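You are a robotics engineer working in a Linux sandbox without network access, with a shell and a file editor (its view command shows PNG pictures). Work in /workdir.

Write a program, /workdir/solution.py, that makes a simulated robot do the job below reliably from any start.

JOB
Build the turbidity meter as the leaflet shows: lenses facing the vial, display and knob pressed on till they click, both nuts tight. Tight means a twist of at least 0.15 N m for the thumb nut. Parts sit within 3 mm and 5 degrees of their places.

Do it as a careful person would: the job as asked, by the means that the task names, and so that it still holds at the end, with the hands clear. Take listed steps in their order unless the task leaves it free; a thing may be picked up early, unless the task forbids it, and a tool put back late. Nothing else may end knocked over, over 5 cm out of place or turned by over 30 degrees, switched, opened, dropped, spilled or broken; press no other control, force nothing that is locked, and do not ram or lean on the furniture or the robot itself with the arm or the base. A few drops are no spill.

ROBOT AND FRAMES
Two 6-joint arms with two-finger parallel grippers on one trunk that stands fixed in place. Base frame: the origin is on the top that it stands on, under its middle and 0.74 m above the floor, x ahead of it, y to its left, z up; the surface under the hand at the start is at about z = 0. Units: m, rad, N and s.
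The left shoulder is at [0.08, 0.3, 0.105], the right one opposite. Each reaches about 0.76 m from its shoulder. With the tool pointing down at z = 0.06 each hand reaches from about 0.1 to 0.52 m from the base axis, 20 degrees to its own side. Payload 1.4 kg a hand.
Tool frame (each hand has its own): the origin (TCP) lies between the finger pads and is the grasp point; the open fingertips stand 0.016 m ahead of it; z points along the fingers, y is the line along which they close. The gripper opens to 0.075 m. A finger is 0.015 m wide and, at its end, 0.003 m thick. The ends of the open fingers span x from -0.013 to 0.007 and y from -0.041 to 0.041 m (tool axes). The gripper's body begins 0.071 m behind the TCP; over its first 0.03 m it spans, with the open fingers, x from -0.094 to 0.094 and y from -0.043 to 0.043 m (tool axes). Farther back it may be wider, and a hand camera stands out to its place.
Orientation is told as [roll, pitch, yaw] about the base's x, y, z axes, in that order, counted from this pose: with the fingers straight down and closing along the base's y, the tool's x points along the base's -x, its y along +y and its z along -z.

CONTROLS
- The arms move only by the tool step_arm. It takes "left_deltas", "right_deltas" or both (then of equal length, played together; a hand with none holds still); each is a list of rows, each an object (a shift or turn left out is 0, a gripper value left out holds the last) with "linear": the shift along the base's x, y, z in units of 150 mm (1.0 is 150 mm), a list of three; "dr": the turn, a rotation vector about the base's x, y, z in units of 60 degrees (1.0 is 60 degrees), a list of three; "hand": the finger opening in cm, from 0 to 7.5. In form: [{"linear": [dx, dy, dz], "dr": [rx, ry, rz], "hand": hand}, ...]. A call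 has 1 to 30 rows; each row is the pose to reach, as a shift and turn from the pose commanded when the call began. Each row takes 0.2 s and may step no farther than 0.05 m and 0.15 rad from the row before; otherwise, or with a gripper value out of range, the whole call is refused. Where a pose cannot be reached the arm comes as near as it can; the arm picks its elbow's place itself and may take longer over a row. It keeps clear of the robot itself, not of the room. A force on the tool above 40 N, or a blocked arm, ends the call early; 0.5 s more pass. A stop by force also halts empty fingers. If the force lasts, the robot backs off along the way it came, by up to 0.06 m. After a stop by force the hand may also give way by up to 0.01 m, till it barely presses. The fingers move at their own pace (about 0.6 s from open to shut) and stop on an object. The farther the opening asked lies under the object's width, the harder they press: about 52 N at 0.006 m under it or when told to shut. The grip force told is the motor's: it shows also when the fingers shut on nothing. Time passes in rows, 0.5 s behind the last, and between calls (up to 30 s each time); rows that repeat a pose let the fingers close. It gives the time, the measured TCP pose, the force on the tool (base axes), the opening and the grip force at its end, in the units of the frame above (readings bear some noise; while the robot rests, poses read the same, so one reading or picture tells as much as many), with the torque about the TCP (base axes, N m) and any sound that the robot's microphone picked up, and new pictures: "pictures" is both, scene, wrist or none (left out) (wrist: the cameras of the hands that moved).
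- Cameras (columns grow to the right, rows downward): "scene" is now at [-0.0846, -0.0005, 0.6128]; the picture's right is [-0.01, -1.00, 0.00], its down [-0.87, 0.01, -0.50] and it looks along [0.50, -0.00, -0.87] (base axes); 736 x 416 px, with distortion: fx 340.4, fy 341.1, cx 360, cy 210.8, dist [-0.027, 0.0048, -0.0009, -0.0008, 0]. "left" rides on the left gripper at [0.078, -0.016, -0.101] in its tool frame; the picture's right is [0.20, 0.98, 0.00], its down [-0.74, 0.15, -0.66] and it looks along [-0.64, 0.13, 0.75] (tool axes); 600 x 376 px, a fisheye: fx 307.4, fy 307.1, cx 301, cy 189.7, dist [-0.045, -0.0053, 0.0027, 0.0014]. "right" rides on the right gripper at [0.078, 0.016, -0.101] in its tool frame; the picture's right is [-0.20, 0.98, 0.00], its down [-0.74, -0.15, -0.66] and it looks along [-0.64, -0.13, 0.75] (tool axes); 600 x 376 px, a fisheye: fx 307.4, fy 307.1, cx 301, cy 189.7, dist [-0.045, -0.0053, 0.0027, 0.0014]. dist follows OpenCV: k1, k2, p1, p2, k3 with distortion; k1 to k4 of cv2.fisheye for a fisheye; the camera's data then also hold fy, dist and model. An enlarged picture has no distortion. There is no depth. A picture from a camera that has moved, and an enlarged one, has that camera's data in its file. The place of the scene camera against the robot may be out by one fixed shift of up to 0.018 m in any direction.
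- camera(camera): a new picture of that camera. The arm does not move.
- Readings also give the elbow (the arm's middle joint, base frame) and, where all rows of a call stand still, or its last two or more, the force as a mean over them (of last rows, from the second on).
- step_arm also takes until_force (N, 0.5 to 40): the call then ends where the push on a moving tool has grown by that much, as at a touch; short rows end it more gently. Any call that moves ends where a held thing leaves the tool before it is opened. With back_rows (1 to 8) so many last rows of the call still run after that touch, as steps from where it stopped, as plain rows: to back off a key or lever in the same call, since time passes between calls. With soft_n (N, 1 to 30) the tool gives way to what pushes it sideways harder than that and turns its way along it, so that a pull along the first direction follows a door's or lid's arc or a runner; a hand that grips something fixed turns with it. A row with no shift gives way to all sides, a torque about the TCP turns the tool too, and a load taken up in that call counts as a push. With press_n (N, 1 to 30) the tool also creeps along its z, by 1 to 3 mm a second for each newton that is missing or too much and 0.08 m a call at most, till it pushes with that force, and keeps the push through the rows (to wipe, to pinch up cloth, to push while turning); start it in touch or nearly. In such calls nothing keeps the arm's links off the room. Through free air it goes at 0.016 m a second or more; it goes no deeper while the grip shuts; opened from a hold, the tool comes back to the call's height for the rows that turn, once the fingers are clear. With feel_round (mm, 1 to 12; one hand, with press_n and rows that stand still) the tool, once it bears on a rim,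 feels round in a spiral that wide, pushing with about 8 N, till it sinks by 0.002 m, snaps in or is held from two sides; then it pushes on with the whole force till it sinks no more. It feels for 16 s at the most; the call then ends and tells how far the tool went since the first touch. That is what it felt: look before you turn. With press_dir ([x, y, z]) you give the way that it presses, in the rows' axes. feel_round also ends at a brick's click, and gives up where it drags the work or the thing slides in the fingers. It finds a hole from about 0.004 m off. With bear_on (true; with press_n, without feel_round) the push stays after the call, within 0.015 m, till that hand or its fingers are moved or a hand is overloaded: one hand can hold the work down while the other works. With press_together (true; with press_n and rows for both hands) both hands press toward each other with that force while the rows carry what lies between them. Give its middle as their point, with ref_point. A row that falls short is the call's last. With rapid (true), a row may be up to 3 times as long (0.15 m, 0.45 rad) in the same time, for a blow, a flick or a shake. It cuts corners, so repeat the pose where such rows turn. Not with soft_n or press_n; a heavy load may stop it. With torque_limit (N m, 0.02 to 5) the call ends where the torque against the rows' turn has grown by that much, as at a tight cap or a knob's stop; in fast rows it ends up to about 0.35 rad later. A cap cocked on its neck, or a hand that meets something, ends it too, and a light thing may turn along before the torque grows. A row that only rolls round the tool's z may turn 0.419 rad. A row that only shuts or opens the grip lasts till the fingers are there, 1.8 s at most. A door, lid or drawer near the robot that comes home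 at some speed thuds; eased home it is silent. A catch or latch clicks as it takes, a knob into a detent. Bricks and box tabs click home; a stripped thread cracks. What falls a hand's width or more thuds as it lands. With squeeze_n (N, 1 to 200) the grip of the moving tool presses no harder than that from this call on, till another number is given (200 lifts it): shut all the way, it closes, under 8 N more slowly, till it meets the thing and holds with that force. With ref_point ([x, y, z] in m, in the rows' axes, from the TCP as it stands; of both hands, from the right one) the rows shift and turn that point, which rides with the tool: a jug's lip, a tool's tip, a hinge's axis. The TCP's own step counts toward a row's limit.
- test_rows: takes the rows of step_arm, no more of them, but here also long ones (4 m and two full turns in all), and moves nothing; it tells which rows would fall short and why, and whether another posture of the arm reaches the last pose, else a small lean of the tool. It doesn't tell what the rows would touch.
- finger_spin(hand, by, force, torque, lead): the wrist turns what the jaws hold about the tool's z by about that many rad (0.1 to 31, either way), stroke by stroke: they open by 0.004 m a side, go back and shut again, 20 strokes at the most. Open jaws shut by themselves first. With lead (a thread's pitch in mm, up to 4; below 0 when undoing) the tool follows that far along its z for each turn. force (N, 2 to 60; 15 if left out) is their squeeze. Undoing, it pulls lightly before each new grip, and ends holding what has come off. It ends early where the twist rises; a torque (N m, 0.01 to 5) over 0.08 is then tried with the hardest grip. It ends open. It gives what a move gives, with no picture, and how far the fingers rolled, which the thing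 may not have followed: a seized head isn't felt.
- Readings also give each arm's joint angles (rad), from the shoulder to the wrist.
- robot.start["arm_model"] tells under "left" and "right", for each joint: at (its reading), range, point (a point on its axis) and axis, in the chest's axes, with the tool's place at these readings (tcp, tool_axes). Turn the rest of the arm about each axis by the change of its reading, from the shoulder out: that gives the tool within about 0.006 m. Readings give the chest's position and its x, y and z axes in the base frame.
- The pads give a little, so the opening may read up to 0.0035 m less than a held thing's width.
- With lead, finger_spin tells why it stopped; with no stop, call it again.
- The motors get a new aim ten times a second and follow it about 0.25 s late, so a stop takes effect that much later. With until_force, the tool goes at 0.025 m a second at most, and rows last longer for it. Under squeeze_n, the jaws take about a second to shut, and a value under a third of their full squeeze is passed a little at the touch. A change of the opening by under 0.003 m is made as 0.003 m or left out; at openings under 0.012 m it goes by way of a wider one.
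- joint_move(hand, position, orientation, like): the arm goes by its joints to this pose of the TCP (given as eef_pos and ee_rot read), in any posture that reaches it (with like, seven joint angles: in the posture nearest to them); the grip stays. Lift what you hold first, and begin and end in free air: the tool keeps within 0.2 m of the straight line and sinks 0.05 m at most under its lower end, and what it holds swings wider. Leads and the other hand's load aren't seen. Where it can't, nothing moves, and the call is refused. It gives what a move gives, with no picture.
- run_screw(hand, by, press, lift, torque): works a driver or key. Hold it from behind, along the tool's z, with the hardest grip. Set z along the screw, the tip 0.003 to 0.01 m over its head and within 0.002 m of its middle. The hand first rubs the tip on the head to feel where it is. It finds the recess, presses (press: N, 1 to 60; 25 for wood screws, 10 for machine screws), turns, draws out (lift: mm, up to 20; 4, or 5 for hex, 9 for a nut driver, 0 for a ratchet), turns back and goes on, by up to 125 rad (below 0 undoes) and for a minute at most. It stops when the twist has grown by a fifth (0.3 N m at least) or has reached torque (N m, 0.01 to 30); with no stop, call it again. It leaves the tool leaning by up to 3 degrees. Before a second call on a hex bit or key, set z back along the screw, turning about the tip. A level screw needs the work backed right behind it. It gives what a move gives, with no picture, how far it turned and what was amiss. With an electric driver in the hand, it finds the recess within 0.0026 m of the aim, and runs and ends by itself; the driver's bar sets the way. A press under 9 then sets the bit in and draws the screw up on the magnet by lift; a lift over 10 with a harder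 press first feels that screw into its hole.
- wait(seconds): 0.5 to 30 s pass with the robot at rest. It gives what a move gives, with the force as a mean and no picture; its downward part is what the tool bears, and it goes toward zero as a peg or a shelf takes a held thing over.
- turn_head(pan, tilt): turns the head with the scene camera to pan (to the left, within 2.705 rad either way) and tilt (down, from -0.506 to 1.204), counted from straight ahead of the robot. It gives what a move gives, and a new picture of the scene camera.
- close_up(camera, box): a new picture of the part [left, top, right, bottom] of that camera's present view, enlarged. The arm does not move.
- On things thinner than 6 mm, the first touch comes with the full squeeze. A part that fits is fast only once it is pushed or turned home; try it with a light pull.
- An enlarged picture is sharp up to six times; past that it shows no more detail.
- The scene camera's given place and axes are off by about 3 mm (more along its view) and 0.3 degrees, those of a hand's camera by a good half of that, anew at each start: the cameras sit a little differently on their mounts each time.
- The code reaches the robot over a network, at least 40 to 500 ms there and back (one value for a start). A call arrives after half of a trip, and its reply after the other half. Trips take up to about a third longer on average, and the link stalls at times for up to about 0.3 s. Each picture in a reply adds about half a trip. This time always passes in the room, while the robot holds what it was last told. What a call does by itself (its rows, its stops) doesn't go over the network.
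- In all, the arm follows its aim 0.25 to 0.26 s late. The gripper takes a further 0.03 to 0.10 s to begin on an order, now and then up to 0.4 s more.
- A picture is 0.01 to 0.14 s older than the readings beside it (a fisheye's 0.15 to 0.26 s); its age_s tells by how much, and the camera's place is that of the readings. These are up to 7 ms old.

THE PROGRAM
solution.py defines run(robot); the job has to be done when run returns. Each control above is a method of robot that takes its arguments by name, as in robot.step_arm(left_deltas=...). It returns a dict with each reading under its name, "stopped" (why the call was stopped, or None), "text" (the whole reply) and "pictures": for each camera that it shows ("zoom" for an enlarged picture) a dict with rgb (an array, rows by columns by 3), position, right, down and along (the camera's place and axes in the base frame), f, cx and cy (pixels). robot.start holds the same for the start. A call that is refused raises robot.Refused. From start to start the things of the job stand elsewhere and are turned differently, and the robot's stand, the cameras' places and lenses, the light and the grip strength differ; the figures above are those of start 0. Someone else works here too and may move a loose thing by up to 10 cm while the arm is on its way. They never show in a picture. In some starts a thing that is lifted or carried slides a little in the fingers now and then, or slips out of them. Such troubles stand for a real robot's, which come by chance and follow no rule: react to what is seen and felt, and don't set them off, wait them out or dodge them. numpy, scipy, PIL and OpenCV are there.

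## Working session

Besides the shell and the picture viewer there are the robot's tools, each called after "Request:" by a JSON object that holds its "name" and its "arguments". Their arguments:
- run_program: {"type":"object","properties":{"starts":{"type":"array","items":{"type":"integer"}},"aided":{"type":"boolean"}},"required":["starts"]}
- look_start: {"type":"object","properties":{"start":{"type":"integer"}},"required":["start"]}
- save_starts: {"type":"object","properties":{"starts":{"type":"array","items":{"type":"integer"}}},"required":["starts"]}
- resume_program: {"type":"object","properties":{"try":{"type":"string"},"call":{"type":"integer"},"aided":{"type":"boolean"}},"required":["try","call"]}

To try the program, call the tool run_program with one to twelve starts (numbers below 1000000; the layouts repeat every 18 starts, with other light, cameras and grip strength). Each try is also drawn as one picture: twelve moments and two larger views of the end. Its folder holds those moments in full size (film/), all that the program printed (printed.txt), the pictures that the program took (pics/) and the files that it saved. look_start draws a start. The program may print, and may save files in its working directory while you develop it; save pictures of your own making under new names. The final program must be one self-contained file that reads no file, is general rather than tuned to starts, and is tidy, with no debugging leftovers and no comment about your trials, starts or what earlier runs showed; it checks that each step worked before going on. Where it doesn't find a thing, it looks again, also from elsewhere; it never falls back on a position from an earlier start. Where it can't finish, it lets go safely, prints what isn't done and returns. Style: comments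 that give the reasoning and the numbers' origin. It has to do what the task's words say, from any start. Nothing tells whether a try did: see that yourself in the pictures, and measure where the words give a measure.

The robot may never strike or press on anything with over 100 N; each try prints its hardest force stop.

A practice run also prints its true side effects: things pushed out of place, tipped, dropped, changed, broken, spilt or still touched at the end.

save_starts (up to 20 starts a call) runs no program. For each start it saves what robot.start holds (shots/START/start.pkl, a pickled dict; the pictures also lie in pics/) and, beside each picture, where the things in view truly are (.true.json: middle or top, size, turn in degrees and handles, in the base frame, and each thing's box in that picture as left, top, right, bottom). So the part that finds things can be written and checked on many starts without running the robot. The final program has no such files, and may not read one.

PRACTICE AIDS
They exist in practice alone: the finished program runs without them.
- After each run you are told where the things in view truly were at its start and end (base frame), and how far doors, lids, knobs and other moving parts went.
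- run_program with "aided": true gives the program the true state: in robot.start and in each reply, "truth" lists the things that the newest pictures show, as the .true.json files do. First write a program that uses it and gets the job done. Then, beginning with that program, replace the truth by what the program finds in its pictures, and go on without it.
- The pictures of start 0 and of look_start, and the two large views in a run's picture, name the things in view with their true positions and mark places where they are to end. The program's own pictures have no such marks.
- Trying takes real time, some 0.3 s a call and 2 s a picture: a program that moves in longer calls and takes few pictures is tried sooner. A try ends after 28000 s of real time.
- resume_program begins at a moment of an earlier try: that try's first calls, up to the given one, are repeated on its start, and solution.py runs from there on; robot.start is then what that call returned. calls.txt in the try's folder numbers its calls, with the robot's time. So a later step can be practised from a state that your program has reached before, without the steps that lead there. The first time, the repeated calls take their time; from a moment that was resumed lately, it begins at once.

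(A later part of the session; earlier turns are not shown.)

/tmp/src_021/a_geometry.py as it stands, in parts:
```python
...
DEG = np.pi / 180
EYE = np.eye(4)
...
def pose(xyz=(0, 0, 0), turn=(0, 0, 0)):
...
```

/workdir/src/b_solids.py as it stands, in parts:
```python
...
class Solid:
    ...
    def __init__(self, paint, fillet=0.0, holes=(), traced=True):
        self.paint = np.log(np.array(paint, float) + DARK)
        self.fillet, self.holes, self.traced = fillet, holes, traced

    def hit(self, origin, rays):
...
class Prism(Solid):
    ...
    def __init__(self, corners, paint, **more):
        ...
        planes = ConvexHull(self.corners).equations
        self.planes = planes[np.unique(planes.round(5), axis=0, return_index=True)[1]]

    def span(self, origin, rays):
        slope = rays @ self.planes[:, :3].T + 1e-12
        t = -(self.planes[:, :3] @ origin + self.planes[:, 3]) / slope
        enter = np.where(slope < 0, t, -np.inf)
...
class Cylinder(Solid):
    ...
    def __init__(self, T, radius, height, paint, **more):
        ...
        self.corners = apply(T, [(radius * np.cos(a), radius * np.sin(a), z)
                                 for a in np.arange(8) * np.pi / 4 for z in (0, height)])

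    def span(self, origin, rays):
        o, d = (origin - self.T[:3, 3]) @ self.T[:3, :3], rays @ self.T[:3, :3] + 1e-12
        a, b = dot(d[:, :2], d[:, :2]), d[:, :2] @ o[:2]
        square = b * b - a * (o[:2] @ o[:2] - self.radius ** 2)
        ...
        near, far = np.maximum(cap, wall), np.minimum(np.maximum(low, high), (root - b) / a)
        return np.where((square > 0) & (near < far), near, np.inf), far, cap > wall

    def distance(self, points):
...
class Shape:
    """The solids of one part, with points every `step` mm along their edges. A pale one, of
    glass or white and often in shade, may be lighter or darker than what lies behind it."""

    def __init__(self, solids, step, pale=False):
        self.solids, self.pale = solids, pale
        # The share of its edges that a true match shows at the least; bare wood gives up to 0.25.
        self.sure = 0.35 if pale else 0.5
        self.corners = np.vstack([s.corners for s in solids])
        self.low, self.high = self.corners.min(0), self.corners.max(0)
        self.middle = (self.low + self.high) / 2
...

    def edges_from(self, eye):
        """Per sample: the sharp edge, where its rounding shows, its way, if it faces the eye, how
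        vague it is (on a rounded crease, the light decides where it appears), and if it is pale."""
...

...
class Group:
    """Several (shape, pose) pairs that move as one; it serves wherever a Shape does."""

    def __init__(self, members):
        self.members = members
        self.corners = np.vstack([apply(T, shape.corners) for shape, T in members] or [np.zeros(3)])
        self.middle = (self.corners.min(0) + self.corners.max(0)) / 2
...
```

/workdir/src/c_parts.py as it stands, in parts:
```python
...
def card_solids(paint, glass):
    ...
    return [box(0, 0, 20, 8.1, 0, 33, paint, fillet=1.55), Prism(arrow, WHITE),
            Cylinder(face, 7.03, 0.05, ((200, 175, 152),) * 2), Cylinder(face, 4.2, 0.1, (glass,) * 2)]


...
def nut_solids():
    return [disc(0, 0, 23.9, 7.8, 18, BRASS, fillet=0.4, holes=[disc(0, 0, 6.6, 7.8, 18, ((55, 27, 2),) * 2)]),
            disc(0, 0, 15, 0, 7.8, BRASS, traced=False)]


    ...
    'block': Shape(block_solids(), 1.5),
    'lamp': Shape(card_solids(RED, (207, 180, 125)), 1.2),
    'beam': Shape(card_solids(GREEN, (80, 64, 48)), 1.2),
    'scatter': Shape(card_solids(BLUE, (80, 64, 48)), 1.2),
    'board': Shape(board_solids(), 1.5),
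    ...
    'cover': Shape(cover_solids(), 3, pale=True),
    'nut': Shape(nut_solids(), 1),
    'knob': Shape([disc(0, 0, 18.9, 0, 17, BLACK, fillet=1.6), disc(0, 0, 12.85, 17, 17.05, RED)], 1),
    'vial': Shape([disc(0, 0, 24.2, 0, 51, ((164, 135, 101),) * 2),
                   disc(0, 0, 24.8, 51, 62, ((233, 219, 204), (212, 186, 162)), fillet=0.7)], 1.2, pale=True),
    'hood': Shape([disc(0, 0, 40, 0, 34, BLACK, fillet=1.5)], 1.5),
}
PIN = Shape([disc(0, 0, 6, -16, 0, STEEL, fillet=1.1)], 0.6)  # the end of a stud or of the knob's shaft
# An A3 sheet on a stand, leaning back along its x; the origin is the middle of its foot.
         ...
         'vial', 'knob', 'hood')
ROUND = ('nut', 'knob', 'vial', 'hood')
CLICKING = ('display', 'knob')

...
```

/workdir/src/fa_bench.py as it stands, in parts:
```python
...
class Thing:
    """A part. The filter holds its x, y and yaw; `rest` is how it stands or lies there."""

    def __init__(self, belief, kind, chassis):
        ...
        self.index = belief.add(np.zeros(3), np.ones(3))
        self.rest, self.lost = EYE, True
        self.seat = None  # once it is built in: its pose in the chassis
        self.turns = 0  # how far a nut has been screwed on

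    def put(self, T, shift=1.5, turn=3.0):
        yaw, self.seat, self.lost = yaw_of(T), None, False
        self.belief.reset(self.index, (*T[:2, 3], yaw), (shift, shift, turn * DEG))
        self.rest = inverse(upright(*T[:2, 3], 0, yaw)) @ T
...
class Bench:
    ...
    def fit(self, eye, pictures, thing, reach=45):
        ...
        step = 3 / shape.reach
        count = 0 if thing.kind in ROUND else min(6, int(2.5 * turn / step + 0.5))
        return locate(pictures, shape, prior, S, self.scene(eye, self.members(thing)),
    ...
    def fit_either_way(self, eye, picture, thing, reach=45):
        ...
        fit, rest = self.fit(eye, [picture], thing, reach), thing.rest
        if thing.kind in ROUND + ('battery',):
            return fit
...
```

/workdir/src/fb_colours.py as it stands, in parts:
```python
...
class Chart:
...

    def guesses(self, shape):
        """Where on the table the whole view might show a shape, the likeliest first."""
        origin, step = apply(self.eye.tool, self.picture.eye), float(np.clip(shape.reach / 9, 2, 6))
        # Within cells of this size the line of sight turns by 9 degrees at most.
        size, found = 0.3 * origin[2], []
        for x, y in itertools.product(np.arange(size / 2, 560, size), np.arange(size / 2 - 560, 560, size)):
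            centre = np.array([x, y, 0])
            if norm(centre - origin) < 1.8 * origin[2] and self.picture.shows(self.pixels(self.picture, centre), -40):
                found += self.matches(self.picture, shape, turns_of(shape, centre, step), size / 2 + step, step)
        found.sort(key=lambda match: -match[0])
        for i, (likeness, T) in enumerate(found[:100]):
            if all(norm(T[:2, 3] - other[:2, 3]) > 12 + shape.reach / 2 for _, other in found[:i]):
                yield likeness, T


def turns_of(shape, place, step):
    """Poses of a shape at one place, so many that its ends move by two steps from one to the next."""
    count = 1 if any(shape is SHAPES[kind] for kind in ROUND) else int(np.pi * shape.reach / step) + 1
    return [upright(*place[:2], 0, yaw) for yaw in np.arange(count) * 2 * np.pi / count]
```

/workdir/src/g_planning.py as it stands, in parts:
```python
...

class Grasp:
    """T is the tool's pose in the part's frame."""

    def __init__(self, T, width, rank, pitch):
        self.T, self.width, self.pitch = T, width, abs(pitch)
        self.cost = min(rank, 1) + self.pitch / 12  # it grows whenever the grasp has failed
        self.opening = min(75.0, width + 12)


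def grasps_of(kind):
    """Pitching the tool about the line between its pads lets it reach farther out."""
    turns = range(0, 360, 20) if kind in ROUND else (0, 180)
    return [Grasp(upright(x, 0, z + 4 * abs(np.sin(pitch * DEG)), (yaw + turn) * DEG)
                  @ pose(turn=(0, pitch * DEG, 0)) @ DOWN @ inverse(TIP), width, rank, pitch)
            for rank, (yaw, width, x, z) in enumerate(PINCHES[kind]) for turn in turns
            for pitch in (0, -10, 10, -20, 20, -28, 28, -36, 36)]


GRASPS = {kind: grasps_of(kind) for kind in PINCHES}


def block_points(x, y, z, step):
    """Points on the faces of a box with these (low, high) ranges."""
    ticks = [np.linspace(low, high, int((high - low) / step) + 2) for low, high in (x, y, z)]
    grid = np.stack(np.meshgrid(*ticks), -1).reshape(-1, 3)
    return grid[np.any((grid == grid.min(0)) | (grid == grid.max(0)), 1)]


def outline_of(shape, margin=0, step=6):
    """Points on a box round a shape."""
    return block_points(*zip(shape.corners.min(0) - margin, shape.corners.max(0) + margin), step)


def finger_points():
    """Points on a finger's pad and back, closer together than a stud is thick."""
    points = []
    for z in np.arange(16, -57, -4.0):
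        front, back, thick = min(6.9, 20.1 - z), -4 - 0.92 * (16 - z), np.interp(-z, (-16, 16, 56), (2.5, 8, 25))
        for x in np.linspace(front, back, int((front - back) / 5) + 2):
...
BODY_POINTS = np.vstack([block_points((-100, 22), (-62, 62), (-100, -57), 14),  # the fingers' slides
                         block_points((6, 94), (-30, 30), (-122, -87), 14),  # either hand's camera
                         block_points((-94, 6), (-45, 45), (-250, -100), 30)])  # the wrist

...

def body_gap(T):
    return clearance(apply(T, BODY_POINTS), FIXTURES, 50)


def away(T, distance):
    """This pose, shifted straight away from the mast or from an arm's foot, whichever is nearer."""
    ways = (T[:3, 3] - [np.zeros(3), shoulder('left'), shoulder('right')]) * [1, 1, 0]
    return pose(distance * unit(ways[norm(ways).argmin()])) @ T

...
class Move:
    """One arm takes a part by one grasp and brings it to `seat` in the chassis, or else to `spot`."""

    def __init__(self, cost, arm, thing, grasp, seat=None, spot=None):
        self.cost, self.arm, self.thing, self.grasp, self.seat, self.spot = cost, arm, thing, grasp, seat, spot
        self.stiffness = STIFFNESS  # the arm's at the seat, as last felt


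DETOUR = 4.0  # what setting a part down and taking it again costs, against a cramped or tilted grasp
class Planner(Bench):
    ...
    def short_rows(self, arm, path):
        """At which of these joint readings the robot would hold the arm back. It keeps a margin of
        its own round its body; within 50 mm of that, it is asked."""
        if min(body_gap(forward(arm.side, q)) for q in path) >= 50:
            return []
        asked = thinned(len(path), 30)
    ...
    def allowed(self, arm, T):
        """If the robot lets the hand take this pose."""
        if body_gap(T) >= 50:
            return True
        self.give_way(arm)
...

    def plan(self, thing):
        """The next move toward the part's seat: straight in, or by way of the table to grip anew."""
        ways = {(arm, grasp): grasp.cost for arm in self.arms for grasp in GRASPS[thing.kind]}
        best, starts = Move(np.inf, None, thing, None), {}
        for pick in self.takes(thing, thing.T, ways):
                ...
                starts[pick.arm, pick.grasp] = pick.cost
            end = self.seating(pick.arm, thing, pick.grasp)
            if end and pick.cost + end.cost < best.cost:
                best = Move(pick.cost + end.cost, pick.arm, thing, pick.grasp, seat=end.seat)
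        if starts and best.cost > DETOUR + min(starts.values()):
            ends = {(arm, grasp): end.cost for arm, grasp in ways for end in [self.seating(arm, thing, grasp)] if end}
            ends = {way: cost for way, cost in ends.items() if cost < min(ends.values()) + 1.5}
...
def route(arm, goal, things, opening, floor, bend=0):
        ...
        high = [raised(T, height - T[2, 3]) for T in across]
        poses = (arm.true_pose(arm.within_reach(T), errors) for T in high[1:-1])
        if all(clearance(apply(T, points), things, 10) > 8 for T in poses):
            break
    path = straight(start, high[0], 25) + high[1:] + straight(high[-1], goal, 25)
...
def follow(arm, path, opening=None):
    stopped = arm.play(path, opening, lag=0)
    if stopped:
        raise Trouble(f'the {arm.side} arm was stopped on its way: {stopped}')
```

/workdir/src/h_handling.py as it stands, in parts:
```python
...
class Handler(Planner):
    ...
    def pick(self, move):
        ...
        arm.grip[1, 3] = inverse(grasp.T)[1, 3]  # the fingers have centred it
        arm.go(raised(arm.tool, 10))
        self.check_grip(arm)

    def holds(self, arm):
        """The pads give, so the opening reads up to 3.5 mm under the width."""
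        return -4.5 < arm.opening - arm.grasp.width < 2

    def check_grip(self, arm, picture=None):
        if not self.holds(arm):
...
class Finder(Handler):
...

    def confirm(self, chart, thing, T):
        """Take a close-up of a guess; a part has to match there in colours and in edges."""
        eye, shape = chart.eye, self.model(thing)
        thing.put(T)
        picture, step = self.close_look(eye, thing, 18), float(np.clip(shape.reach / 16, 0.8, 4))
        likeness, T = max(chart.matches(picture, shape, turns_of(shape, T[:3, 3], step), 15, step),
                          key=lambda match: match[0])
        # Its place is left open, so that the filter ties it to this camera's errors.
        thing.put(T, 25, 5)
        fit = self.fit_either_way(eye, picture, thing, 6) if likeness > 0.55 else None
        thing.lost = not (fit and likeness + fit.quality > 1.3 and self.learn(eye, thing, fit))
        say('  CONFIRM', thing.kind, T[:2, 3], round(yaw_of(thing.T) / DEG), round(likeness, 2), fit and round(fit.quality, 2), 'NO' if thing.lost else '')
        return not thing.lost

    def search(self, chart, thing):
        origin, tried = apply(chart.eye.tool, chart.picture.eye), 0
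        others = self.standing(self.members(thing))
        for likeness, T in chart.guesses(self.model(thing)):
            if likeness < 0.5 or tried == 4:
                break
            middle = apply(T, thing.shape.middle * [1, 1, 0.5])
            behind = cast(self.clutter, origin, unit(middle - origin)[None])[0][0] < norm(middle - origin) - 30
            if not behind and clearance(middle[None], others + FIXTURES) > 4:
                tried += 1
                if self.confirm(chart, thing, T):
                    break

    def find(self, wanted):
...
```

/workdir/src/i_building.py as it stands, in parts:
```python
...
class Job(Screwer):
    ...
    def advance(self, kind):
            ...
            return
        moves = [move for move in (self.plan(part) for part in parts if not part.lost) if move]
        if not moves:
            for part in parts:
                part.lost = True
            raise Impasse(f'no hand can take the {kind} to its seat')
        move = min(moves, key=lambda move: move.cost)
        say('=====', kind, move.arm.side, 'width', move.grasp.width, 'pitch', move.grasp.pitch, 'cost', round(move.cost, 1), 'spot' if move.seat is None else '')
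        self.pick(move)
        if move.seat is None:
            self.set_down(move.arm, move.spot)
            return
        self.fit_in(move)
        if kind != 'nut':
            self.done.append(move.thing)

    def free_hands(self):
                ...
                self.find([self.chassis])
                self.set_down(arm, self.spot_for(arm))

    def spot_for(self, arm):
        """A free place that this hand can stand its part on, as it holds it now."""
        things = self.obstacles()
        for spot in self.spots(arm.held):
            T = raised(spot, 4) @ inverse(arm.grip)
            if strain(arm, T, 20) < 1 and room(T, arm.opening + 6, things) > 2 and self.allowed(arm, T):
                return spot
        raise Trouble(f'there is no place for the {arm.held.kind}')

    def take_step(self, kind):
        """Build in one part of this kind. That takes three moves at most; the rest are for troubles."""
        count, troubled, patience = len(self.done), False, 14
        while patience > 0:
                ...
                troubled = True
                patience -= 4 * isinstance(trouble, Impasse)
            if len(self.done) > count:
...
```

```bash
cd /workdir; rm -rf /tmp/src_027; cp -r src /tmp/src_027; python3 - <<'E'
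def edit(p,*pairs):
    p='src/'+p; s=open(p).read()
    for a,b in pairs:
        assert s.count(a)==1,(p,a,s.count(a)); s=s.replace(a,b)
    open(p,'w').write(s)
edit('b_solids.py',
('''        self.paint = np.log(np.array(paint, float) + DARK)
        self.fillet, self.holes, self.traced = fillet, holes, traced
''','''        self.rgb, self.paint = paint, np.log(np.array(paint, float) + DARK)
        self.fillet, self.holes, self.traced = fillet, holes, traced

    def moved(self, T):
        holes = [hole.moved(T) for hole in self.holes]
        return type(self)(*self.measures(T), self.rgb, fillet=self.fillet, holes=holes)
'''),
('''        self.planes = planes[np.unique(planes.round(5), axis=0, return_index=True)[1]]
''','''        self.planes = planes[np.unique(planes.round(5), axis=0, return_index=True)[1]]

    def measures(self, T):
        return [apply(T, self.corners)]
'''),
('''                                 for a in np.arange(8) * np.pi / 4 for z in (0, height)])
''','''                                 for a in np.arange(8) * np.pi / 4 for z in (0, height)])

    def measures(self, T):
        return T @ self.T, self.radius, self.height
'''),
('''        return np.where((square > 0) & (near < far), near, np.inf), far, cap > wall
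''','''        outward = (o[:2] + wall[:, None] * d[:, :2]) / self.radius
        upward = np.where(cap > wall, abs(self.T[2, 2]), outward @ self.T[2, :2])
        return np.where((square > 0) & (near < far), near, np.inf), far, upward > 0.7
'''),
('''    """The solids of one part, with points every `step` mm along their edges. A pale one, of
    glass or white and often in shade, may be lighter or darker than what lies behind it."""

    def __init__(self, solids, step, pale=False):
        self.solids, self.pale = solids, pale
''','''    """The solids of one part, with points every `step` mm along their edges. A pale one, of
    glass or white and often in shade, may be lighter or darker than what lies behind it. A
    turned one, as from a lathe, looks the same at any yaw."""

    righted = turn = None  # if it has toppled: the shape that it fell from, and how that lies in it

    def __init__(self, solids, step, pale=False, turned=False):
        self.solids, self.step, self.pale, self.turned = solids, step, pale, turned
'''),
('''    def edges_from(self, eye):
        """Per sample''','''    def toppled(self, yaw=0, turned=False):
        """This shape after a yaw in degrees and a quarter turn that lays its top toward +x."""
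        T = pose(turn=(0, np.pi / 2, 0)) @ upright(yaw=yaw * DEG)
        corners = apply(T, self.corners)
        T[:3, 3] = -(corners.min(0) + corners.max(0))[0] / 2, 0, -corners[:, 2].min()
        shape = Shape([solid.moved(T) for solid in self.solids], self.step, self.pale, turned)
        shape.righted, shape.turn = self, T
        return shape

    def edges_from(self, eye):
        """Per sample'''),
('''it serves wherever a Shape does."""

''','''it serves wherever a Shape does."""

    turned = False

'''))
edit('c_parts.py',
('''            Cylinder(face, 7.03, 0.05, ((200, 175, 152),) * 2), Cylinder(face, 4.2, 0.1, (glass,) * 2)]
''','''            Cylinder(face, 7.03, 0.05, (WHITE[0], (200, 175, 152))), Cylinder(face, 4.2, 0.1, glass),
            *(box(x, 4.05, 2.2, 0.1, 2.8, 9.8, CONTACT, traced=False) for x in (-5, 0, 5))]
'''),
('''NAVY = ''','''CONTACT = ((200, 160, 65), (140, 105, 45))
LAMP_GLASS = ((245, 220, 150), (207, 180, 125))
SENSOR_GLASS = ((30, 26, 24), (80, 64, 48))
NAVY = '''),
('''    return [disc(0, 0, 23.9, 7.8, 18, BRASS, fillet=0.4, holes=[disc(0, 0, 6.6, 7.8, 18, ((55, 27, 2),) * 2)]),
            disc(0, 0, 15, 0, 7.8, BRASS, traced=False)]
''','''    thread = ((55, 27, 2),) * 2
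    return [disc(0, 0, 23.9, 7.8, 18, BRASS, fillet=0.4, holes=[disc(0, 0, 6.6, 7.8, 18, thread)]),
            disc(0, 0, 14, 0, 7.8, BRASS, traced=False, holes=[disc(0, 0, 6.6, 0, 7.8, thread, traced=False)])]
'''),
("card_solids(RED, (207, 180, 125))","card_solids(RED, LAMP_GLASS)"),
("card_solids(GREEN, (80, 64, 48))","card_solids(GREEN, SENSOR_GLASS)"),
("card_solids(BLUE, (80, 64, 48))","card_solids(BLUE, SENSOR_GLASS)"),
("Shape(nut_solids(), 1)","Shape(nut_solids(), 1, turned=True)"),
('''    'knob': Shape([disc(0, 0, 18.9, 0, 17, BLACK, fillet=1.6), disc(0, 0, 12.85, 17, 17.05, RED)], 1),
''','''    'knob': Shape([disc(0, 0, 18.9, 0, 17, BLACK, fillet=1.6, holes=[disc(0, 0, 6.4, 0, 9, PIT, traced=False)]),
                   disc(0, 0, 12.85, 17, 17.05, RED)], 1, turned=True),
'''),
("fillet=0.7)], 1.2, pale=True),","fillet=0.7)],\n                  1.2, pale=True, turned=True),"),
('''    'hood': Shape([disc(0, 0, 40, 0, 34, BLACK, fillet=1.5)], 1.5),
}
''','''    'hood': Shape([disc(0, 0, 40, 0, 34, BLACK, fillet=1.5, holes=[disc(0, 0, 34.5, 0, 31, PIT, traced=False)])],
                  1.5, turned=True),
}
ROUND = [kind for kind, shape in SHAPES.items() if shape.turned]


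def postures_of(kind):
    """The ways in which a part may come to rest after a fall. The flat, heavy ones stay upright."""
    shape = SHAPES[kind]
    if kind in ('chassis', 'block', 'battery', 'board', 'cover'):
        return [shape]
    sides = [shape.toppled(yaw) for yaw in ((0,) if shape.turned else (90, 270, 0, 180))]
    return [shape, *sides, sides[0].toppled(turned=shape.turned)]


POSTURES = {kind: postures_of(kind) for kind in SHAPES}
'''),
('''ROUND = ('nut', 'knob', 'vial', 'hood')
''',''))
edit('fa_bench.py',
('''        self.rest, self.lost = EYE, True
''','''        self.rest, self.lost = EYE, True
        self.tumbled = False  # if it has yet to be seen from close by which way up it is
'''),
('''"""A part. The filter holds its x, y and yaw; `rest` is how it stands or lies there."""''','''"""A part. The filter holds its x, y and yaw; `rest` is how its `shape` stands there."""'''),
("count = 0 if thing.kind in ROUND else","count = 0 if shape.turned else"),
("if thing.kind in ROUND + ('battery',):","if thing.shape.turned or thing.kind == 'battery':"))
edit('fb_colours.py',
('''    def guesses(self, shape):
        """Where on the table the whole view might show a shape, the likeliest first."""
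        origin, step = apply(self.eye.tool, self.picture.eye), float(np.clip(shape.reach / 9, 2, 6))
''','''    def guesses(self, shapes):
        """Where on the table the whole view might show one of these shapes, the likeliest first."""
        origin, reach = apply(self.eye.tool, self.picture.eye), shapes[0].reach
        step = float(np.clip(reach / 9, 2, 6))
'''),
('''        for x, y in itertools.product(np.arange(size / 2, 560, size), np.arange(size / 2 - 560, 560, size)):
            centre = np.array([x, y, 0])
            if norm(centre - origin) < 1.8 * origin[2] and self.picture.shows(self.pixels(self.picture, centre), -40):
                found += self.matches(self.picture, shape, turns_of(shape, centre, step), size / 2 + step, step)
        found.sort(key=lambda match: -match[0])
        for i, (likeness, T) in enumerate(found[:100]):
            if all(norm(T[:2, 3] - other[:2, 3]) > 12 + shape.reach / 2 for _, other in found[:i]):
                yield likeness, T
''','''        for x, y in itertools.product(*(np.arange(low + size / 2, 600, size) for low in (-100, -600))):
            centre = np.array([x, y, 0])
            if norm(centre - origin) < 1.8 * origin[2] and self.picture.shows(self.pixels(self.picture, centre), -40):
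                found += [(*match, shape) for shape in shapes for match in self.matches(
                    self.picture, shape, turns_of(shape, centre, step), size / 2 + step, step)]
        found.sort(key=lambda match: -match[0])
        for i, (likeness, T, shape) in enumerate(found[:300]):
            if all(norm(T[:2, 3] - other[:2, 3]) > 12 + reach / 2 for _, other, _ in found[:i]):
                yield likeness, T, shape
'''),
("count = 1 if any(shape is SHAPES[kind] for kind in ROUND) else","count = 1 if shape.turned else"))
E
grep -n "GRASPS\|lift_for\|SHAPES\[" src/*.py | grep -v "^src/c_"
```

```text
src/fa_bench.py:14:        self.belief, self.kind, self.shape, self.chassis = belief, kind, SHAPES[kind], chassis
src/g_planning.py:41:GRASPS = {kind: grasps_of(kind) for kind in PINCHES}
src/g_planning.py:99:def lift_for(T, grasp, kind):
src/g_planning.py:101:    corners = SHAPES[kind].corners
src/g_planning.py:184:            cost += strain(arm, T @ grasp.T, lift_for(T, grasp, thing.kind))
src/g_planning.py:219:        ways = {(arm, grasp): grasp.cost for arm in self.arms for grasp in GRASPS[thing.kind]}
src/h_handling.py:38:        lift, rest = lift_for(thing.T, grasp, thing.kind), thing.rest
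src/h_handling.py:85:        arm.go(raised(arm.tool, lift_for(T, Grasp(inverse(arm.grip), 0, 0, 0), thing.kind) + 6))
src/i_building.py:12:        self.lever = 0 if kind in ROUND else SHAPES[kind].high[:2].max()
src/i_building.py:241:        for arm, grasp in itertools.product(self.arms, GRASPS['nut'][:7]):
```

```bash
cd /workdir; cat > dev/ed.py <<'E'
def edit(p,*pairs):
    p='/workdir/src/'+p; s=open(p).read()
    for a,b in pairs:
        assert s.count(a)==1,(p,a,s.count(a)); s=s.replace(a,b)
    open(p,'w').write(s)
E
cd dev; python3 - <<'E'
from ed import edit
edit('g_planning.py',
('''class Grasp:
    """T is the tool's pose in the part's frame."""

    def __init__(self, T, width, rank, pitch):
        self.T, self.width, self.pitch = T, width, abs(pitch)
        self.cost = min(rank, 1) + self.pitch / 12  # it grows whenever the grasp has failed
        self.opening = min(75.0, width + 12)


def grasps_of(kind):
    """Pitching the tool about the line between its pads lets it reach farther out."""
    turns = range(0, 360, 20) if kind in ROUND else (0, 180)
    return [Grasp(upright(x, 0, z + 4 * abs(np.sin(pitch * DEG)), (yaw + turn) * DEG)
                  @ pose(turn=(0, pitch * DEG, 0)) @ DOWN @ inverse(TIP), width, rank, pitch)
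            for rank, (yaw, width, x, z) in enumerate(PINCHES[kind]) for turn in turns
            for pitch in (0, -10, 10, -20, 20, -28, 28, -36, 36)]


GRASPS = {kind: grasps_of(kind) for kind in PINCHES}
''','''class Grasp:
    """T is the tool's pose in the part's frame. One that rights a toppled part has a `turn`: the
    pose of the righted shape in the toppled one. The cost grows whenever the grasp has failed."""

    def __init__(self, T, width, pitch, cost, turn=None):
        self.T, self.width, self.pitch, self.cost, self.turn = T, width, abs(pitch), cost, turn
        self.opening = min(75.0, width + 12)


def pinch(x, z, yaw, pitch):
    """Pitching the tool about the line between its pads lets it reach farther out or nearer in."""
    return upright(x, 0, z, yaw * DEG) @ pose(turn=(0, pitch * DEG, 0)) @ DOWN @ inverse(TIP)


def plain_grasps(shape, pinches):
    turns = range(0, 360, 20) if shape.turned else (0, 180)
    return [Grasp(pinch(x, z + 4 * abs(np.sin(pitch * DEG)), yaw + turn, pitch), width, pitch,
                  min(rank, 1) + abs(pitch) / 12)
            for rank, (yaw, width, x, z) in enumerate(pinches) for turn in turns
            for pitch in (0, -10, 10, -20, 20, -28, 28, -36, 36)]


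def toppled_grasps(kind, shape):
    """A part is stood up by a quarter turn about the line between the pads. Low over the table the
    tool can pitch by some 52 degrees toward its camera and by 38 the other way, which just does."""
    width, length, height = shape.high[1] - shape.low[1], 2 * shape.high[0], shape.high[2]
    # The fingertips go 12 mm in from both faces, or just past the axis of a round part.
    x = max(length / 2 - 12, 10 - length / 2, -3) if not shape.turned else -2.5
    z = max(height - 12, 6) if not shape.righted.turned else height / 2 - 2.5
    grasps = plain_grasps(shape, [(0, width, 0, max(3, z - 2))])
    for yaw in range(0, 360, 20) if shape.turned else (0,):
        spin = upright(yaw=yaw * DEG)
        for pitch in (37, 39, 42, 45):
            for T in (pinch(x, z, 0, pitch), pinch(x, z, 180, pitch - 90)):
                if min(room(T, width, []), room(inverse(shape.turn) @ T, width, [])) > 1:
                    grasps.append(Grasp(spin @ T, width, pitch, 0, spin @ shape.turn))
    return grasps
'''),
('''                         block_points((6, 94), (-30, 30), (-122, -87), 14),  # either hand's camera
''','''                         apply(pose((78, 0, -101), (0, -41 * DEG, 0)),  # either hand's camera
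                               block_points((-12, 12), (-30, 30), (-12, 12), 14)),
                         block_points((6, 70), (-16, 16), (-125, -100), 20),  # its stalk
'''),
('''def lift_for(T, grasp, kind):
    """How far over a grasp the open fingers clear the part, which stands at T."""
    corners = SHAPES[kind].corners
    top = apply(T, corners[corners[:, 2] < {'cover': 40, 'board': 27}.get(kind, 99)])[:, 2].max()
    return top + 5 - apply(T @ grasp.T, hand_points(0))[:, 2].min()
''','''GRASPS = {shape: toppled_grasps(kind, shape) if shape.righted else plain_grasps(shape, PINCHES[kind])
          for kind in PINCHES for shape in POSTURES[kind]}


def lift_for(thing, T, tool):
    """How far over this pose of the tool the open fingers clear a part that stands at T."""
    corners = thing.shape.corners
    top = apply(T, corners[corners[:, 2] < {'cover': 40, 'board': 27}.get(thing.kind, 99)])[:, 2].max()
    return top + 5 - apply(tool, hand_points(0))[:, 2].min()
'''),
('''def body_gap(T):
    return clearance(apply(T, BODY_POINTS), FIXTURES, 50)
''','''def body_gap(T):
    return clearance(apply(T, BODY_POINTS), FIXTURES, 50)


def near_body(T):
    """If the hand is within 50 mm of the robot's body, or so far askew that it may meet its arm."""
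    return body_gap(T) < 50 or tilt_of(T @ DOWN) > 35 * DEG
'''),
('''It keeps a margin of
        its own round its body; within 50 mm of that, it is asked."""
        if min(body_gap(forward(arm.side, q)) for q in path) >= 50:
''','''It keeps a margin of
        its own round its body, so near that it is asked."""
        if not any(near_body(forward(arm.side, q)) for q in path):
'''),
('''        if body_gap(T) >= 50:
            return True''','''        if not near_body(T):
            return True'''),
("lift_for(T, grasp, thing.kind))","lift_for(thing, T, T @ grasp.T))"),
('''    def plan(self, thing):
        """The next move toward the part's seat: straight in, or by way of the table to grip anew."""
        ways = {(arm, grasp): grasp.cost for arm in self.arms for grasp in GRASPS[thing.kind]}
''','''    def spot_for(self, arm, thing, hold, opening):
        """A free place that this hand can stand a part on, with the tool at `hold` in its frame."""
        things = self.obstacles(thing)
        for spot in self.spots(thing):
            T = raised(spot, 3) @ hold
            if strain(arm, T, 20) < 0.5 and room(T, opening, things) > 2 and self.allowed(arm, T):
                return spot
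        return None

    def ending(self, arm, thing, grasp):
        """The move with this grasp that seats a part or, if it has toppled, rights it; or None."""
        if not thing.shape.righted:
            return self.seating(arm, thing, grasp)
        if grasp.turn is None:
            return None
        spot = self.spot_for(arm, thing, inverse(grasp.turn) @ grasp.T, grasp.opening)
        return None if spot is None else Move(0, arm, thing, grasp, spot=spot, turn=grasp.turn)

    def plan(self, thing):
        """The next move toward the part's seat: straight on, or by way of the table to grip anew."""
        ways = {(arm, grasp): grasp.cost for arm in self.arms for grasp in GRASPS[thing.shape]}
'''),
('''            end = self.seating(pick.arm, thing, pick.grasp)
            if end and pick.cost + end.cost < best.cost:
                best = Move(pick.cost + end.cost, pick.arm, thing, pick.grasp, seat=end.seat)
''','''            end = self.ending(pick.arm, thing, pick.grasp)
            if end and pick.cost + end.cost < best.cost:
                best = end
                best.cost += pick.cost
'''),
("for end in [self.seating(arm, thing, grasp)] if end}","for end in [self.ending(arm, thing, grasp)] if end}"),
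('''    """One arm takes a part by one grasp and brings it to `seat` in the chassis, or else to `spot`."""

    def __init__(self, cost, arm, thing, grasp, seat=None, spot=None):
        self.cost, self.arm, self.thing, self.grasp, self.seat, self.spot = cost, arm, thing, grasp, seat, spot
''','''    """One arm takes a part by one grasp and brings it to `seat` in the chassis, or else to `spot`
    on the table; `turn` is that of a grasp that rights it on the way."""

    def __init__(self, cost, arm, thing, grasp, seat=None, spot=None, turn=None):
        self.cost, self.arm, self.thing, self.grasp = cost, arm, thing, grasp
        self.seat, self.spot, self.turn = seat, spot, turn
'''),
('''        poses = (arm.true_pose(arm.within_reach(T), errors) for T in high[1:-1])
        if all(clearance(apply(T, points), things, 10) > 8 for T in poses):
''','''        hands = (apply(arm.true_pose(arm.within_reach(T), errors), points) for T in high[1:-1])
        if all(hand[:, 2].min() > 5 and clearance(hand, things, 10) > 8 for hand in hands):
'''),
('''    stopped = arm.play(path, opening, lag=0)
    if stopped:
''','''    """Travel along these joint readings. From a stop, the one sure way out is the way it came."""
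    start = arm.joints
    stopped = arm.play(path, opening, lag=0)
    if stopped and 'left the tool' not in stopped:
        reached = np.abs(path - arm.joints).max(1).argmin()
        arm.play(path[:reached][::-1] + [start], lag=0)
    if stopped:
'''))
edit('h_handling.py',
("lift, rest = lift_for(thing.T, grasp, thing.kind), thing.rest\n","""lift, rest = lift_for(thing, thing.T, thing.T @ grasp.T), thing.rest
        if grasp.turn is not None:
            lift += 30  # else the camera may be level with the part
"""),
('''        arm.go(raised(arm.tool, 10))
        self.check_grip(arm)
''','''        arm.go(raised(arm.tool, 10))
        if move.turn is not None:
            arm.grip, thing.shape, thing.tumbled = arm.grip @ move.turn, thing.shape.righted, True
        if move.seat is not None:
            self.check_grip(arm)
        elif not self.holds(arm):
            raise Trouble(f'the {thing.kind} is not in the hand')
'''),
("lift_for(T, Grasp(inverse(arm.grip), 0, 0, 0), thing.kind) + 6","lift_for(thing, T, arm.tool) + 6"),
('''    def confirm(self, chart, thing, T):
        """Take a close-up of a guess; a part has to match there in colours and in edges."""
        eye, shape = chart.eye, self.model(thing)
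        thing.put(T)
        picture, step = self.close_look(eye, thing, 18), float(np.clip(shape.reach / 16, 0.8, 4))
        likeness, T = max(chart.matches(picture, shape, turns_of(shape, T[:3, 3], step), 15, step),
                          key=lambda match: match[0])
        # Its place is left open, so that the filter ties it to this camera's errors.
        thing.put(T, 25, 5)
        fit = self.fit_either_way(eye, picture, thing, 6) if likeness > 0.55 else None
        thing.lost = not (fit and likeness + fit.quality > 1.3 and self.learn(eye, thing, fit))
        say('  CONFIRM', thing.kind, T[:2, 3], round(yaw_of(thing.T) / DEG), round(likeness, 2), fit and round(fit.quality, 2), 'NO' if thing.lost else '')
        return not thing.lost

    def search(self, chart, thing):
        origin, tried = apply(chart.eye.tool, chart.picture.eye), 0
        others = self.standing(self.members(thing))
        for likeness, T in chart.guesses(self.model(thing)):
            if likeness < 0.5 or tried == 4:
                break
            middle = apply(T, thing.shape.middle * [1, 1, 0.5])
            behind = cast(self.clutter, origin, unit(middle - origin)[None])[0][0] < norm(middle - origin) - 30
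            if not behind and clearance(middle[None], others + FIXTURES) > 4:
                tried += 1
                if self.confirm(chart, thing, T):
                    break
''','''    def postures(self, thing):
        """All parts stand upright at first; one that is lost later on may have toppled."""
        return POSTURES[thing.kind] if thing.seen and thing is not self.chassis else [self.model(thing)]

    def judge(self, chart, picture, thing, shape, place):
        """Match a close-up in colours and in edges; returns the sum of both scores, pose and fit."""
        step = float(np.clip(shape.reach / 16, 0.8, 4))
        likeness, T = max(chart.matches(picture, shape, turns_of(shape, place, step), 15, step),
                          key=lambda match: match[0])
        if likeness < 0.55:
            say('   JUDGE', thing.kind, self.postures(thing).index(shape), round(likeness, 2))
            return 0, T, None
        # Its place is left open, so that the filter ties it to this camera's errors.
        thing.put(T, 25, 5, shape)
        fit = self.fit_either_way(chart.eye, picture, thing, 6)
        say('   JUDGE', thing.kind, self.postures(thing).index(shape), round(likeness, 2), round(fit.quality, 2))
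        return likeness + fit.quality, thing.T, fit

    def confirm(self, chart, thing, T, shape):
        """Take a close-up of a guess, and find the posture that explains it best."""
        thing.put(T, shape=shape)
        picture = self.close_look(chart.eye, thing, 18)
        shapes = self.postures(thing)
        verdicts = [self.judge(chart, picture, thing, shape, T[:3, 3]) for shape in shapes]
        best = np.argmax([verdict[0] for verdict in verdicts])
        score, T, fit = verdicts[best]
        thing.put(T, 25, 5, shapes[best])
        thing.lost = not (score > 1.3 and self.learn(chart.eye, thing, fit))
        thing.tumbled, thing.seen = len(shapes) > 1, thing.seen or not thing.lost
        say('  CONFIRM', thing.kind, chart.eye.side, 'posture', best, T[:2, 3], round(yaw_of(thing.T) / DEG), round(score, 2), 'NO' if thing.lost else '')
        return not thing.lost

    def examine(self, thing):
        """See from close by which way up a part is, unless no hand has room there."""
        views = [(arm, upright(*thing.T[:2, 3], 90, yaw * DEG) @ DOWN)
                 for arm in self.arms for yaw in range(-120, 121, 30)]
        arm, T = max(views, key=lambda view: min(view[0].slack(view[1]).min(), 0.3) + body_gap(view[1]) / 50)
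        thing.tumbled = False
        if body_gap(T) > 30:
            self.travel(arm, T, 75)
            thing.lost = True
            self.look_round(arm)
            self.confirm(Chart(arm, thing.T[:3, 3]), thing, thing.T, thing.shape)
            thing.tumbled = False

    def search(self, chart, thing):
        origin, tried = apply(chart.eye.tool, chart.picture.eye), 0
        others = self.standing(self.members(thing))
        for likeness, T, shape in chart.guesses(self.postures(thing)):
            if likeness < 0.5 or tried == 4:
                break
            middle = apply(T, shape.middle * [1, 1, 0.5])
            behind = cast(self.clutter, origin, unit(middle - origin)[None])[0][0] < norm(middle - origin) - 30
            if not behind and clearance(middle[None], others + FIXTURES) > 4:
                tried += 1
                if self.confirm(chart, thing, T, shape):
                    break
'''))
edit('fa_bench.py',
('''        self.rest, self.lost = EYE, True
''','''        self.rest, self.lost, self.seen = EYE, True, False
'''),
('''    def put(self, T, shift=1.5, turn=3.0):
        yaw, self.seat, self.lost = yaw_of(T), None, False
''','''    def put(self, T, shift=1.5, turn=3.0, shape=None):
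        yaw, self.seat, self.lost = yaw_of(T), None, False
        if shape in POSTURES[self.kind]:
            self.shape = shape
'''))
edit('i_building.py',
("GRASPS['nut'][:7]","GRASPS[nut.shape][:7]"),
('''        moves = [move for move in (self.plan(part)''','''        for part in parts:
            if part.tumbled and not part.lost:
                self.examine(part)
                return
        moves = [move for move in (self.plan(part)'''),
("'spot' if move.seat is None else '')\n        self.pick(move)\n        if move.seat is None:\n            self.set_down(move.arm, move.spot)\n            return\n        self.fit_in(move)\n        if kind != 'nut':\n",
"""'turn' if move.turn is not None else 'spot' if move.seat is None else '')
        try:
            self.pick(move)
            if move.seat is None:
                self.set_down(move.arm, move.spot)
            else:
                self.fit_in(move)
        except Trouble:
            move.grasp.cost += 0.5
            raise
        if move.seat is not None and kind != 'nut':
"""),
('''                self.set_down(arm, self.spot_for(arm))

    def spot_for(self, arm):
        """A free place that this hand can stand its part on, as it holds it now."""
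        things = self.obstacles()
        for spot in self.spots(arm.held):
            T = raised(spot, 4) @ inverse(arm.grip)
            if strain(arm, T, 20) < 1 and room(T, arm.opening + 6, things) > 2 and self.allowed(arm, T):
                return spot
        raise Trouble(f'there is no place for the {arm.held.kind}')
''','''                spot = self.spot_for(arm, arm.held, inverse(arm.grip), arm.opening + 6)
                if spot is None:
                    raise Impasse(f'there is no place for the {arm.held.kind}')
                self.set_down(arm, spot)
'''),
('''That takes three moves at most; the rest are for troubles."""
        count, troubled, patience = len(self.done), False, 14''','''That takes three moves at most; the rest are for troubles."""
        count, troubled, patience = len(self.done), False, 24'''),
("patience -= 4 * isinstance","patience -= 7 * isinstance"))
E
cat > t3.py <<'E'
from dv import *
for kind in POSTURES:
    for k,s in enumerate(POSTURES[kind][1:],1):
        G=[g for g in GRASPS[s] if g.turn is not None][:8 if not s.turned else len([g for g in GRASPS[s] if g.turn is not None])//18]
        tip=lambda T:(T@TIP)[[0,2],3].round(1)
        print(kind,k,(s.high-s.low).round(1),len(s.samples),[(round(np.degrees(np.arcsin(g.T[2,0]))),round(room(g.T,g.width,[]),1),round(room(inverse(g.turn)@g.T,g.width,[]),1)) for g in G], G and (tip(G[0].T),tip(inverse(G[0].turn)@G[0].T)))
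E
python3 t3.py | sed 's/np.float64//g; s/array//g' | grep -vE "^(beam|scatter)"
```

```text
lamp 1 [33.  20.   8.2] 460 [(37, (1.1), 8), (-51, (3.6), 8), (-48, (5.0), (5.4))] (([4.5, 6. ]), ([-0., 21.]))
lamp 2 [33.  20.   8.3] 460 [(37, (1.1), 8), (-51, (3.6), 8), (-48, (5.0), (5.4))] (([4.5, 6. ]), ([ 0., 21.]))
lamp 3 [33.   8.2 20. ] 460 [(37, (3.1), 8), (-51, (5.6), 8), (-48, (7.0), (5.4))] (([4.5, 8. ]), ([ 2., 21.]))
lamp 4 [33.   8.2 20. ] 460 [(37, (3.1), 8), (-51, (5.6), 8), (-48, (7.0), (5.4))] (([4.5, 8. ]), ([-2., 21.]))
lamp 5 [ 8.2 20.  33. ] 460 [(37, 8, (2.3)), (-53, 8, (5.1)), (39, 8, (7.6)), (42, (5.4), 8)] (([ 5.9, 21. ]), ([-4.5, 10. ]))
display 1 [14. 34. 30.] 600 [(37, 8, (2.3)), (-53, 8, (5.1)), (39, 8, (7.6)), (42, (2.3), 8)] (([ 3., 18.]), ([-0., 10.]))
display 2 [14. 34. 30.] 600 [(37, 8, (2.3)), (-53, 8, (5.1)), (39, 8, (7.6)), (42, (2.3), 8)] (([ 3., 18.]), ([ 0., 10.]))
display 3 [14.1 30.  34. ] 600 [(37, 8, (2.3)), (-53, 8, (5.1)), (39, 8, (7.6)), (42, (6.3), 8)] (([ 3., 22.]), ([-5., 10.]))
display 4 [14.1 30.  34. ] 600 [(37, 8, (2.3)), (-53, 8, (5.1)), (39, 8, (7.6)), (42, (6.3), 8)] (([ 3., 22.]), ([ 5., 10.]))
display 5 [30.  34.  14.1] 600 [(37, (1.1), 8), (-51, (3.6), 8), (-48, (5.0), (2.3))] (([3., 6.]), ([ 1., 18.]))
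nut 1 [18.  23.9 23.9] 458 [(37, (4.6), (2.3)), (-53, (1.8), (5.1))] (([1. , 9.5]), ([ 2.5, 10. ]))
nut 2 [23.9 23.9 18. ] 458 [(37, (1.1), (1.8))] (([-2.5,  6. ]), ([3. , 9.5]))
knob 1 [17.  18.9 18.9] 342 [(37, (2.1), (2.3))] (([1.5, 7. ]), ([ 2.5, 10. ]))
knob 2 [18.9 18.9 17. ] 342 [] []
vial 1 [62.  24.8 24.8] 460 [(37, (5.0), 8), (-53, (2.2), 8), (-51, (7.5), 8), (-48, 8, 8), (-45, 8, 8)] (([19. ,  9.9]), ([ 2.5, 50. ]))
vial 2 [24.8 24.8 62. ] 460 [(37, 8, (2.2)), (-53, 8, (5.0)), (39, 8, (7.5)), (42, 8, 8), (45, 8, 8)] (([-2.5, 50. ]), ([-19. ,   9.9]))
hood 1 [34. 40. 40.] 480 [(37, 8, 8), (-53, 8, 8), (39, 8, 8), (-51, 8, 8), (42, (1.8), 8), (-48, 8, (6.3))] (([ 5. , 17.5]), ([ 2.5, 22. ]))
hood 2 [40. 40. 34.] 480 [(37, 8, 8), (-53, 8, 8), (39, 8, 8), (-51, 8, 8), (42, (6.3), 8), (-48, 8, (1.8))] (([-2.5, 22. ]), ([-5. , 17.5]))
```

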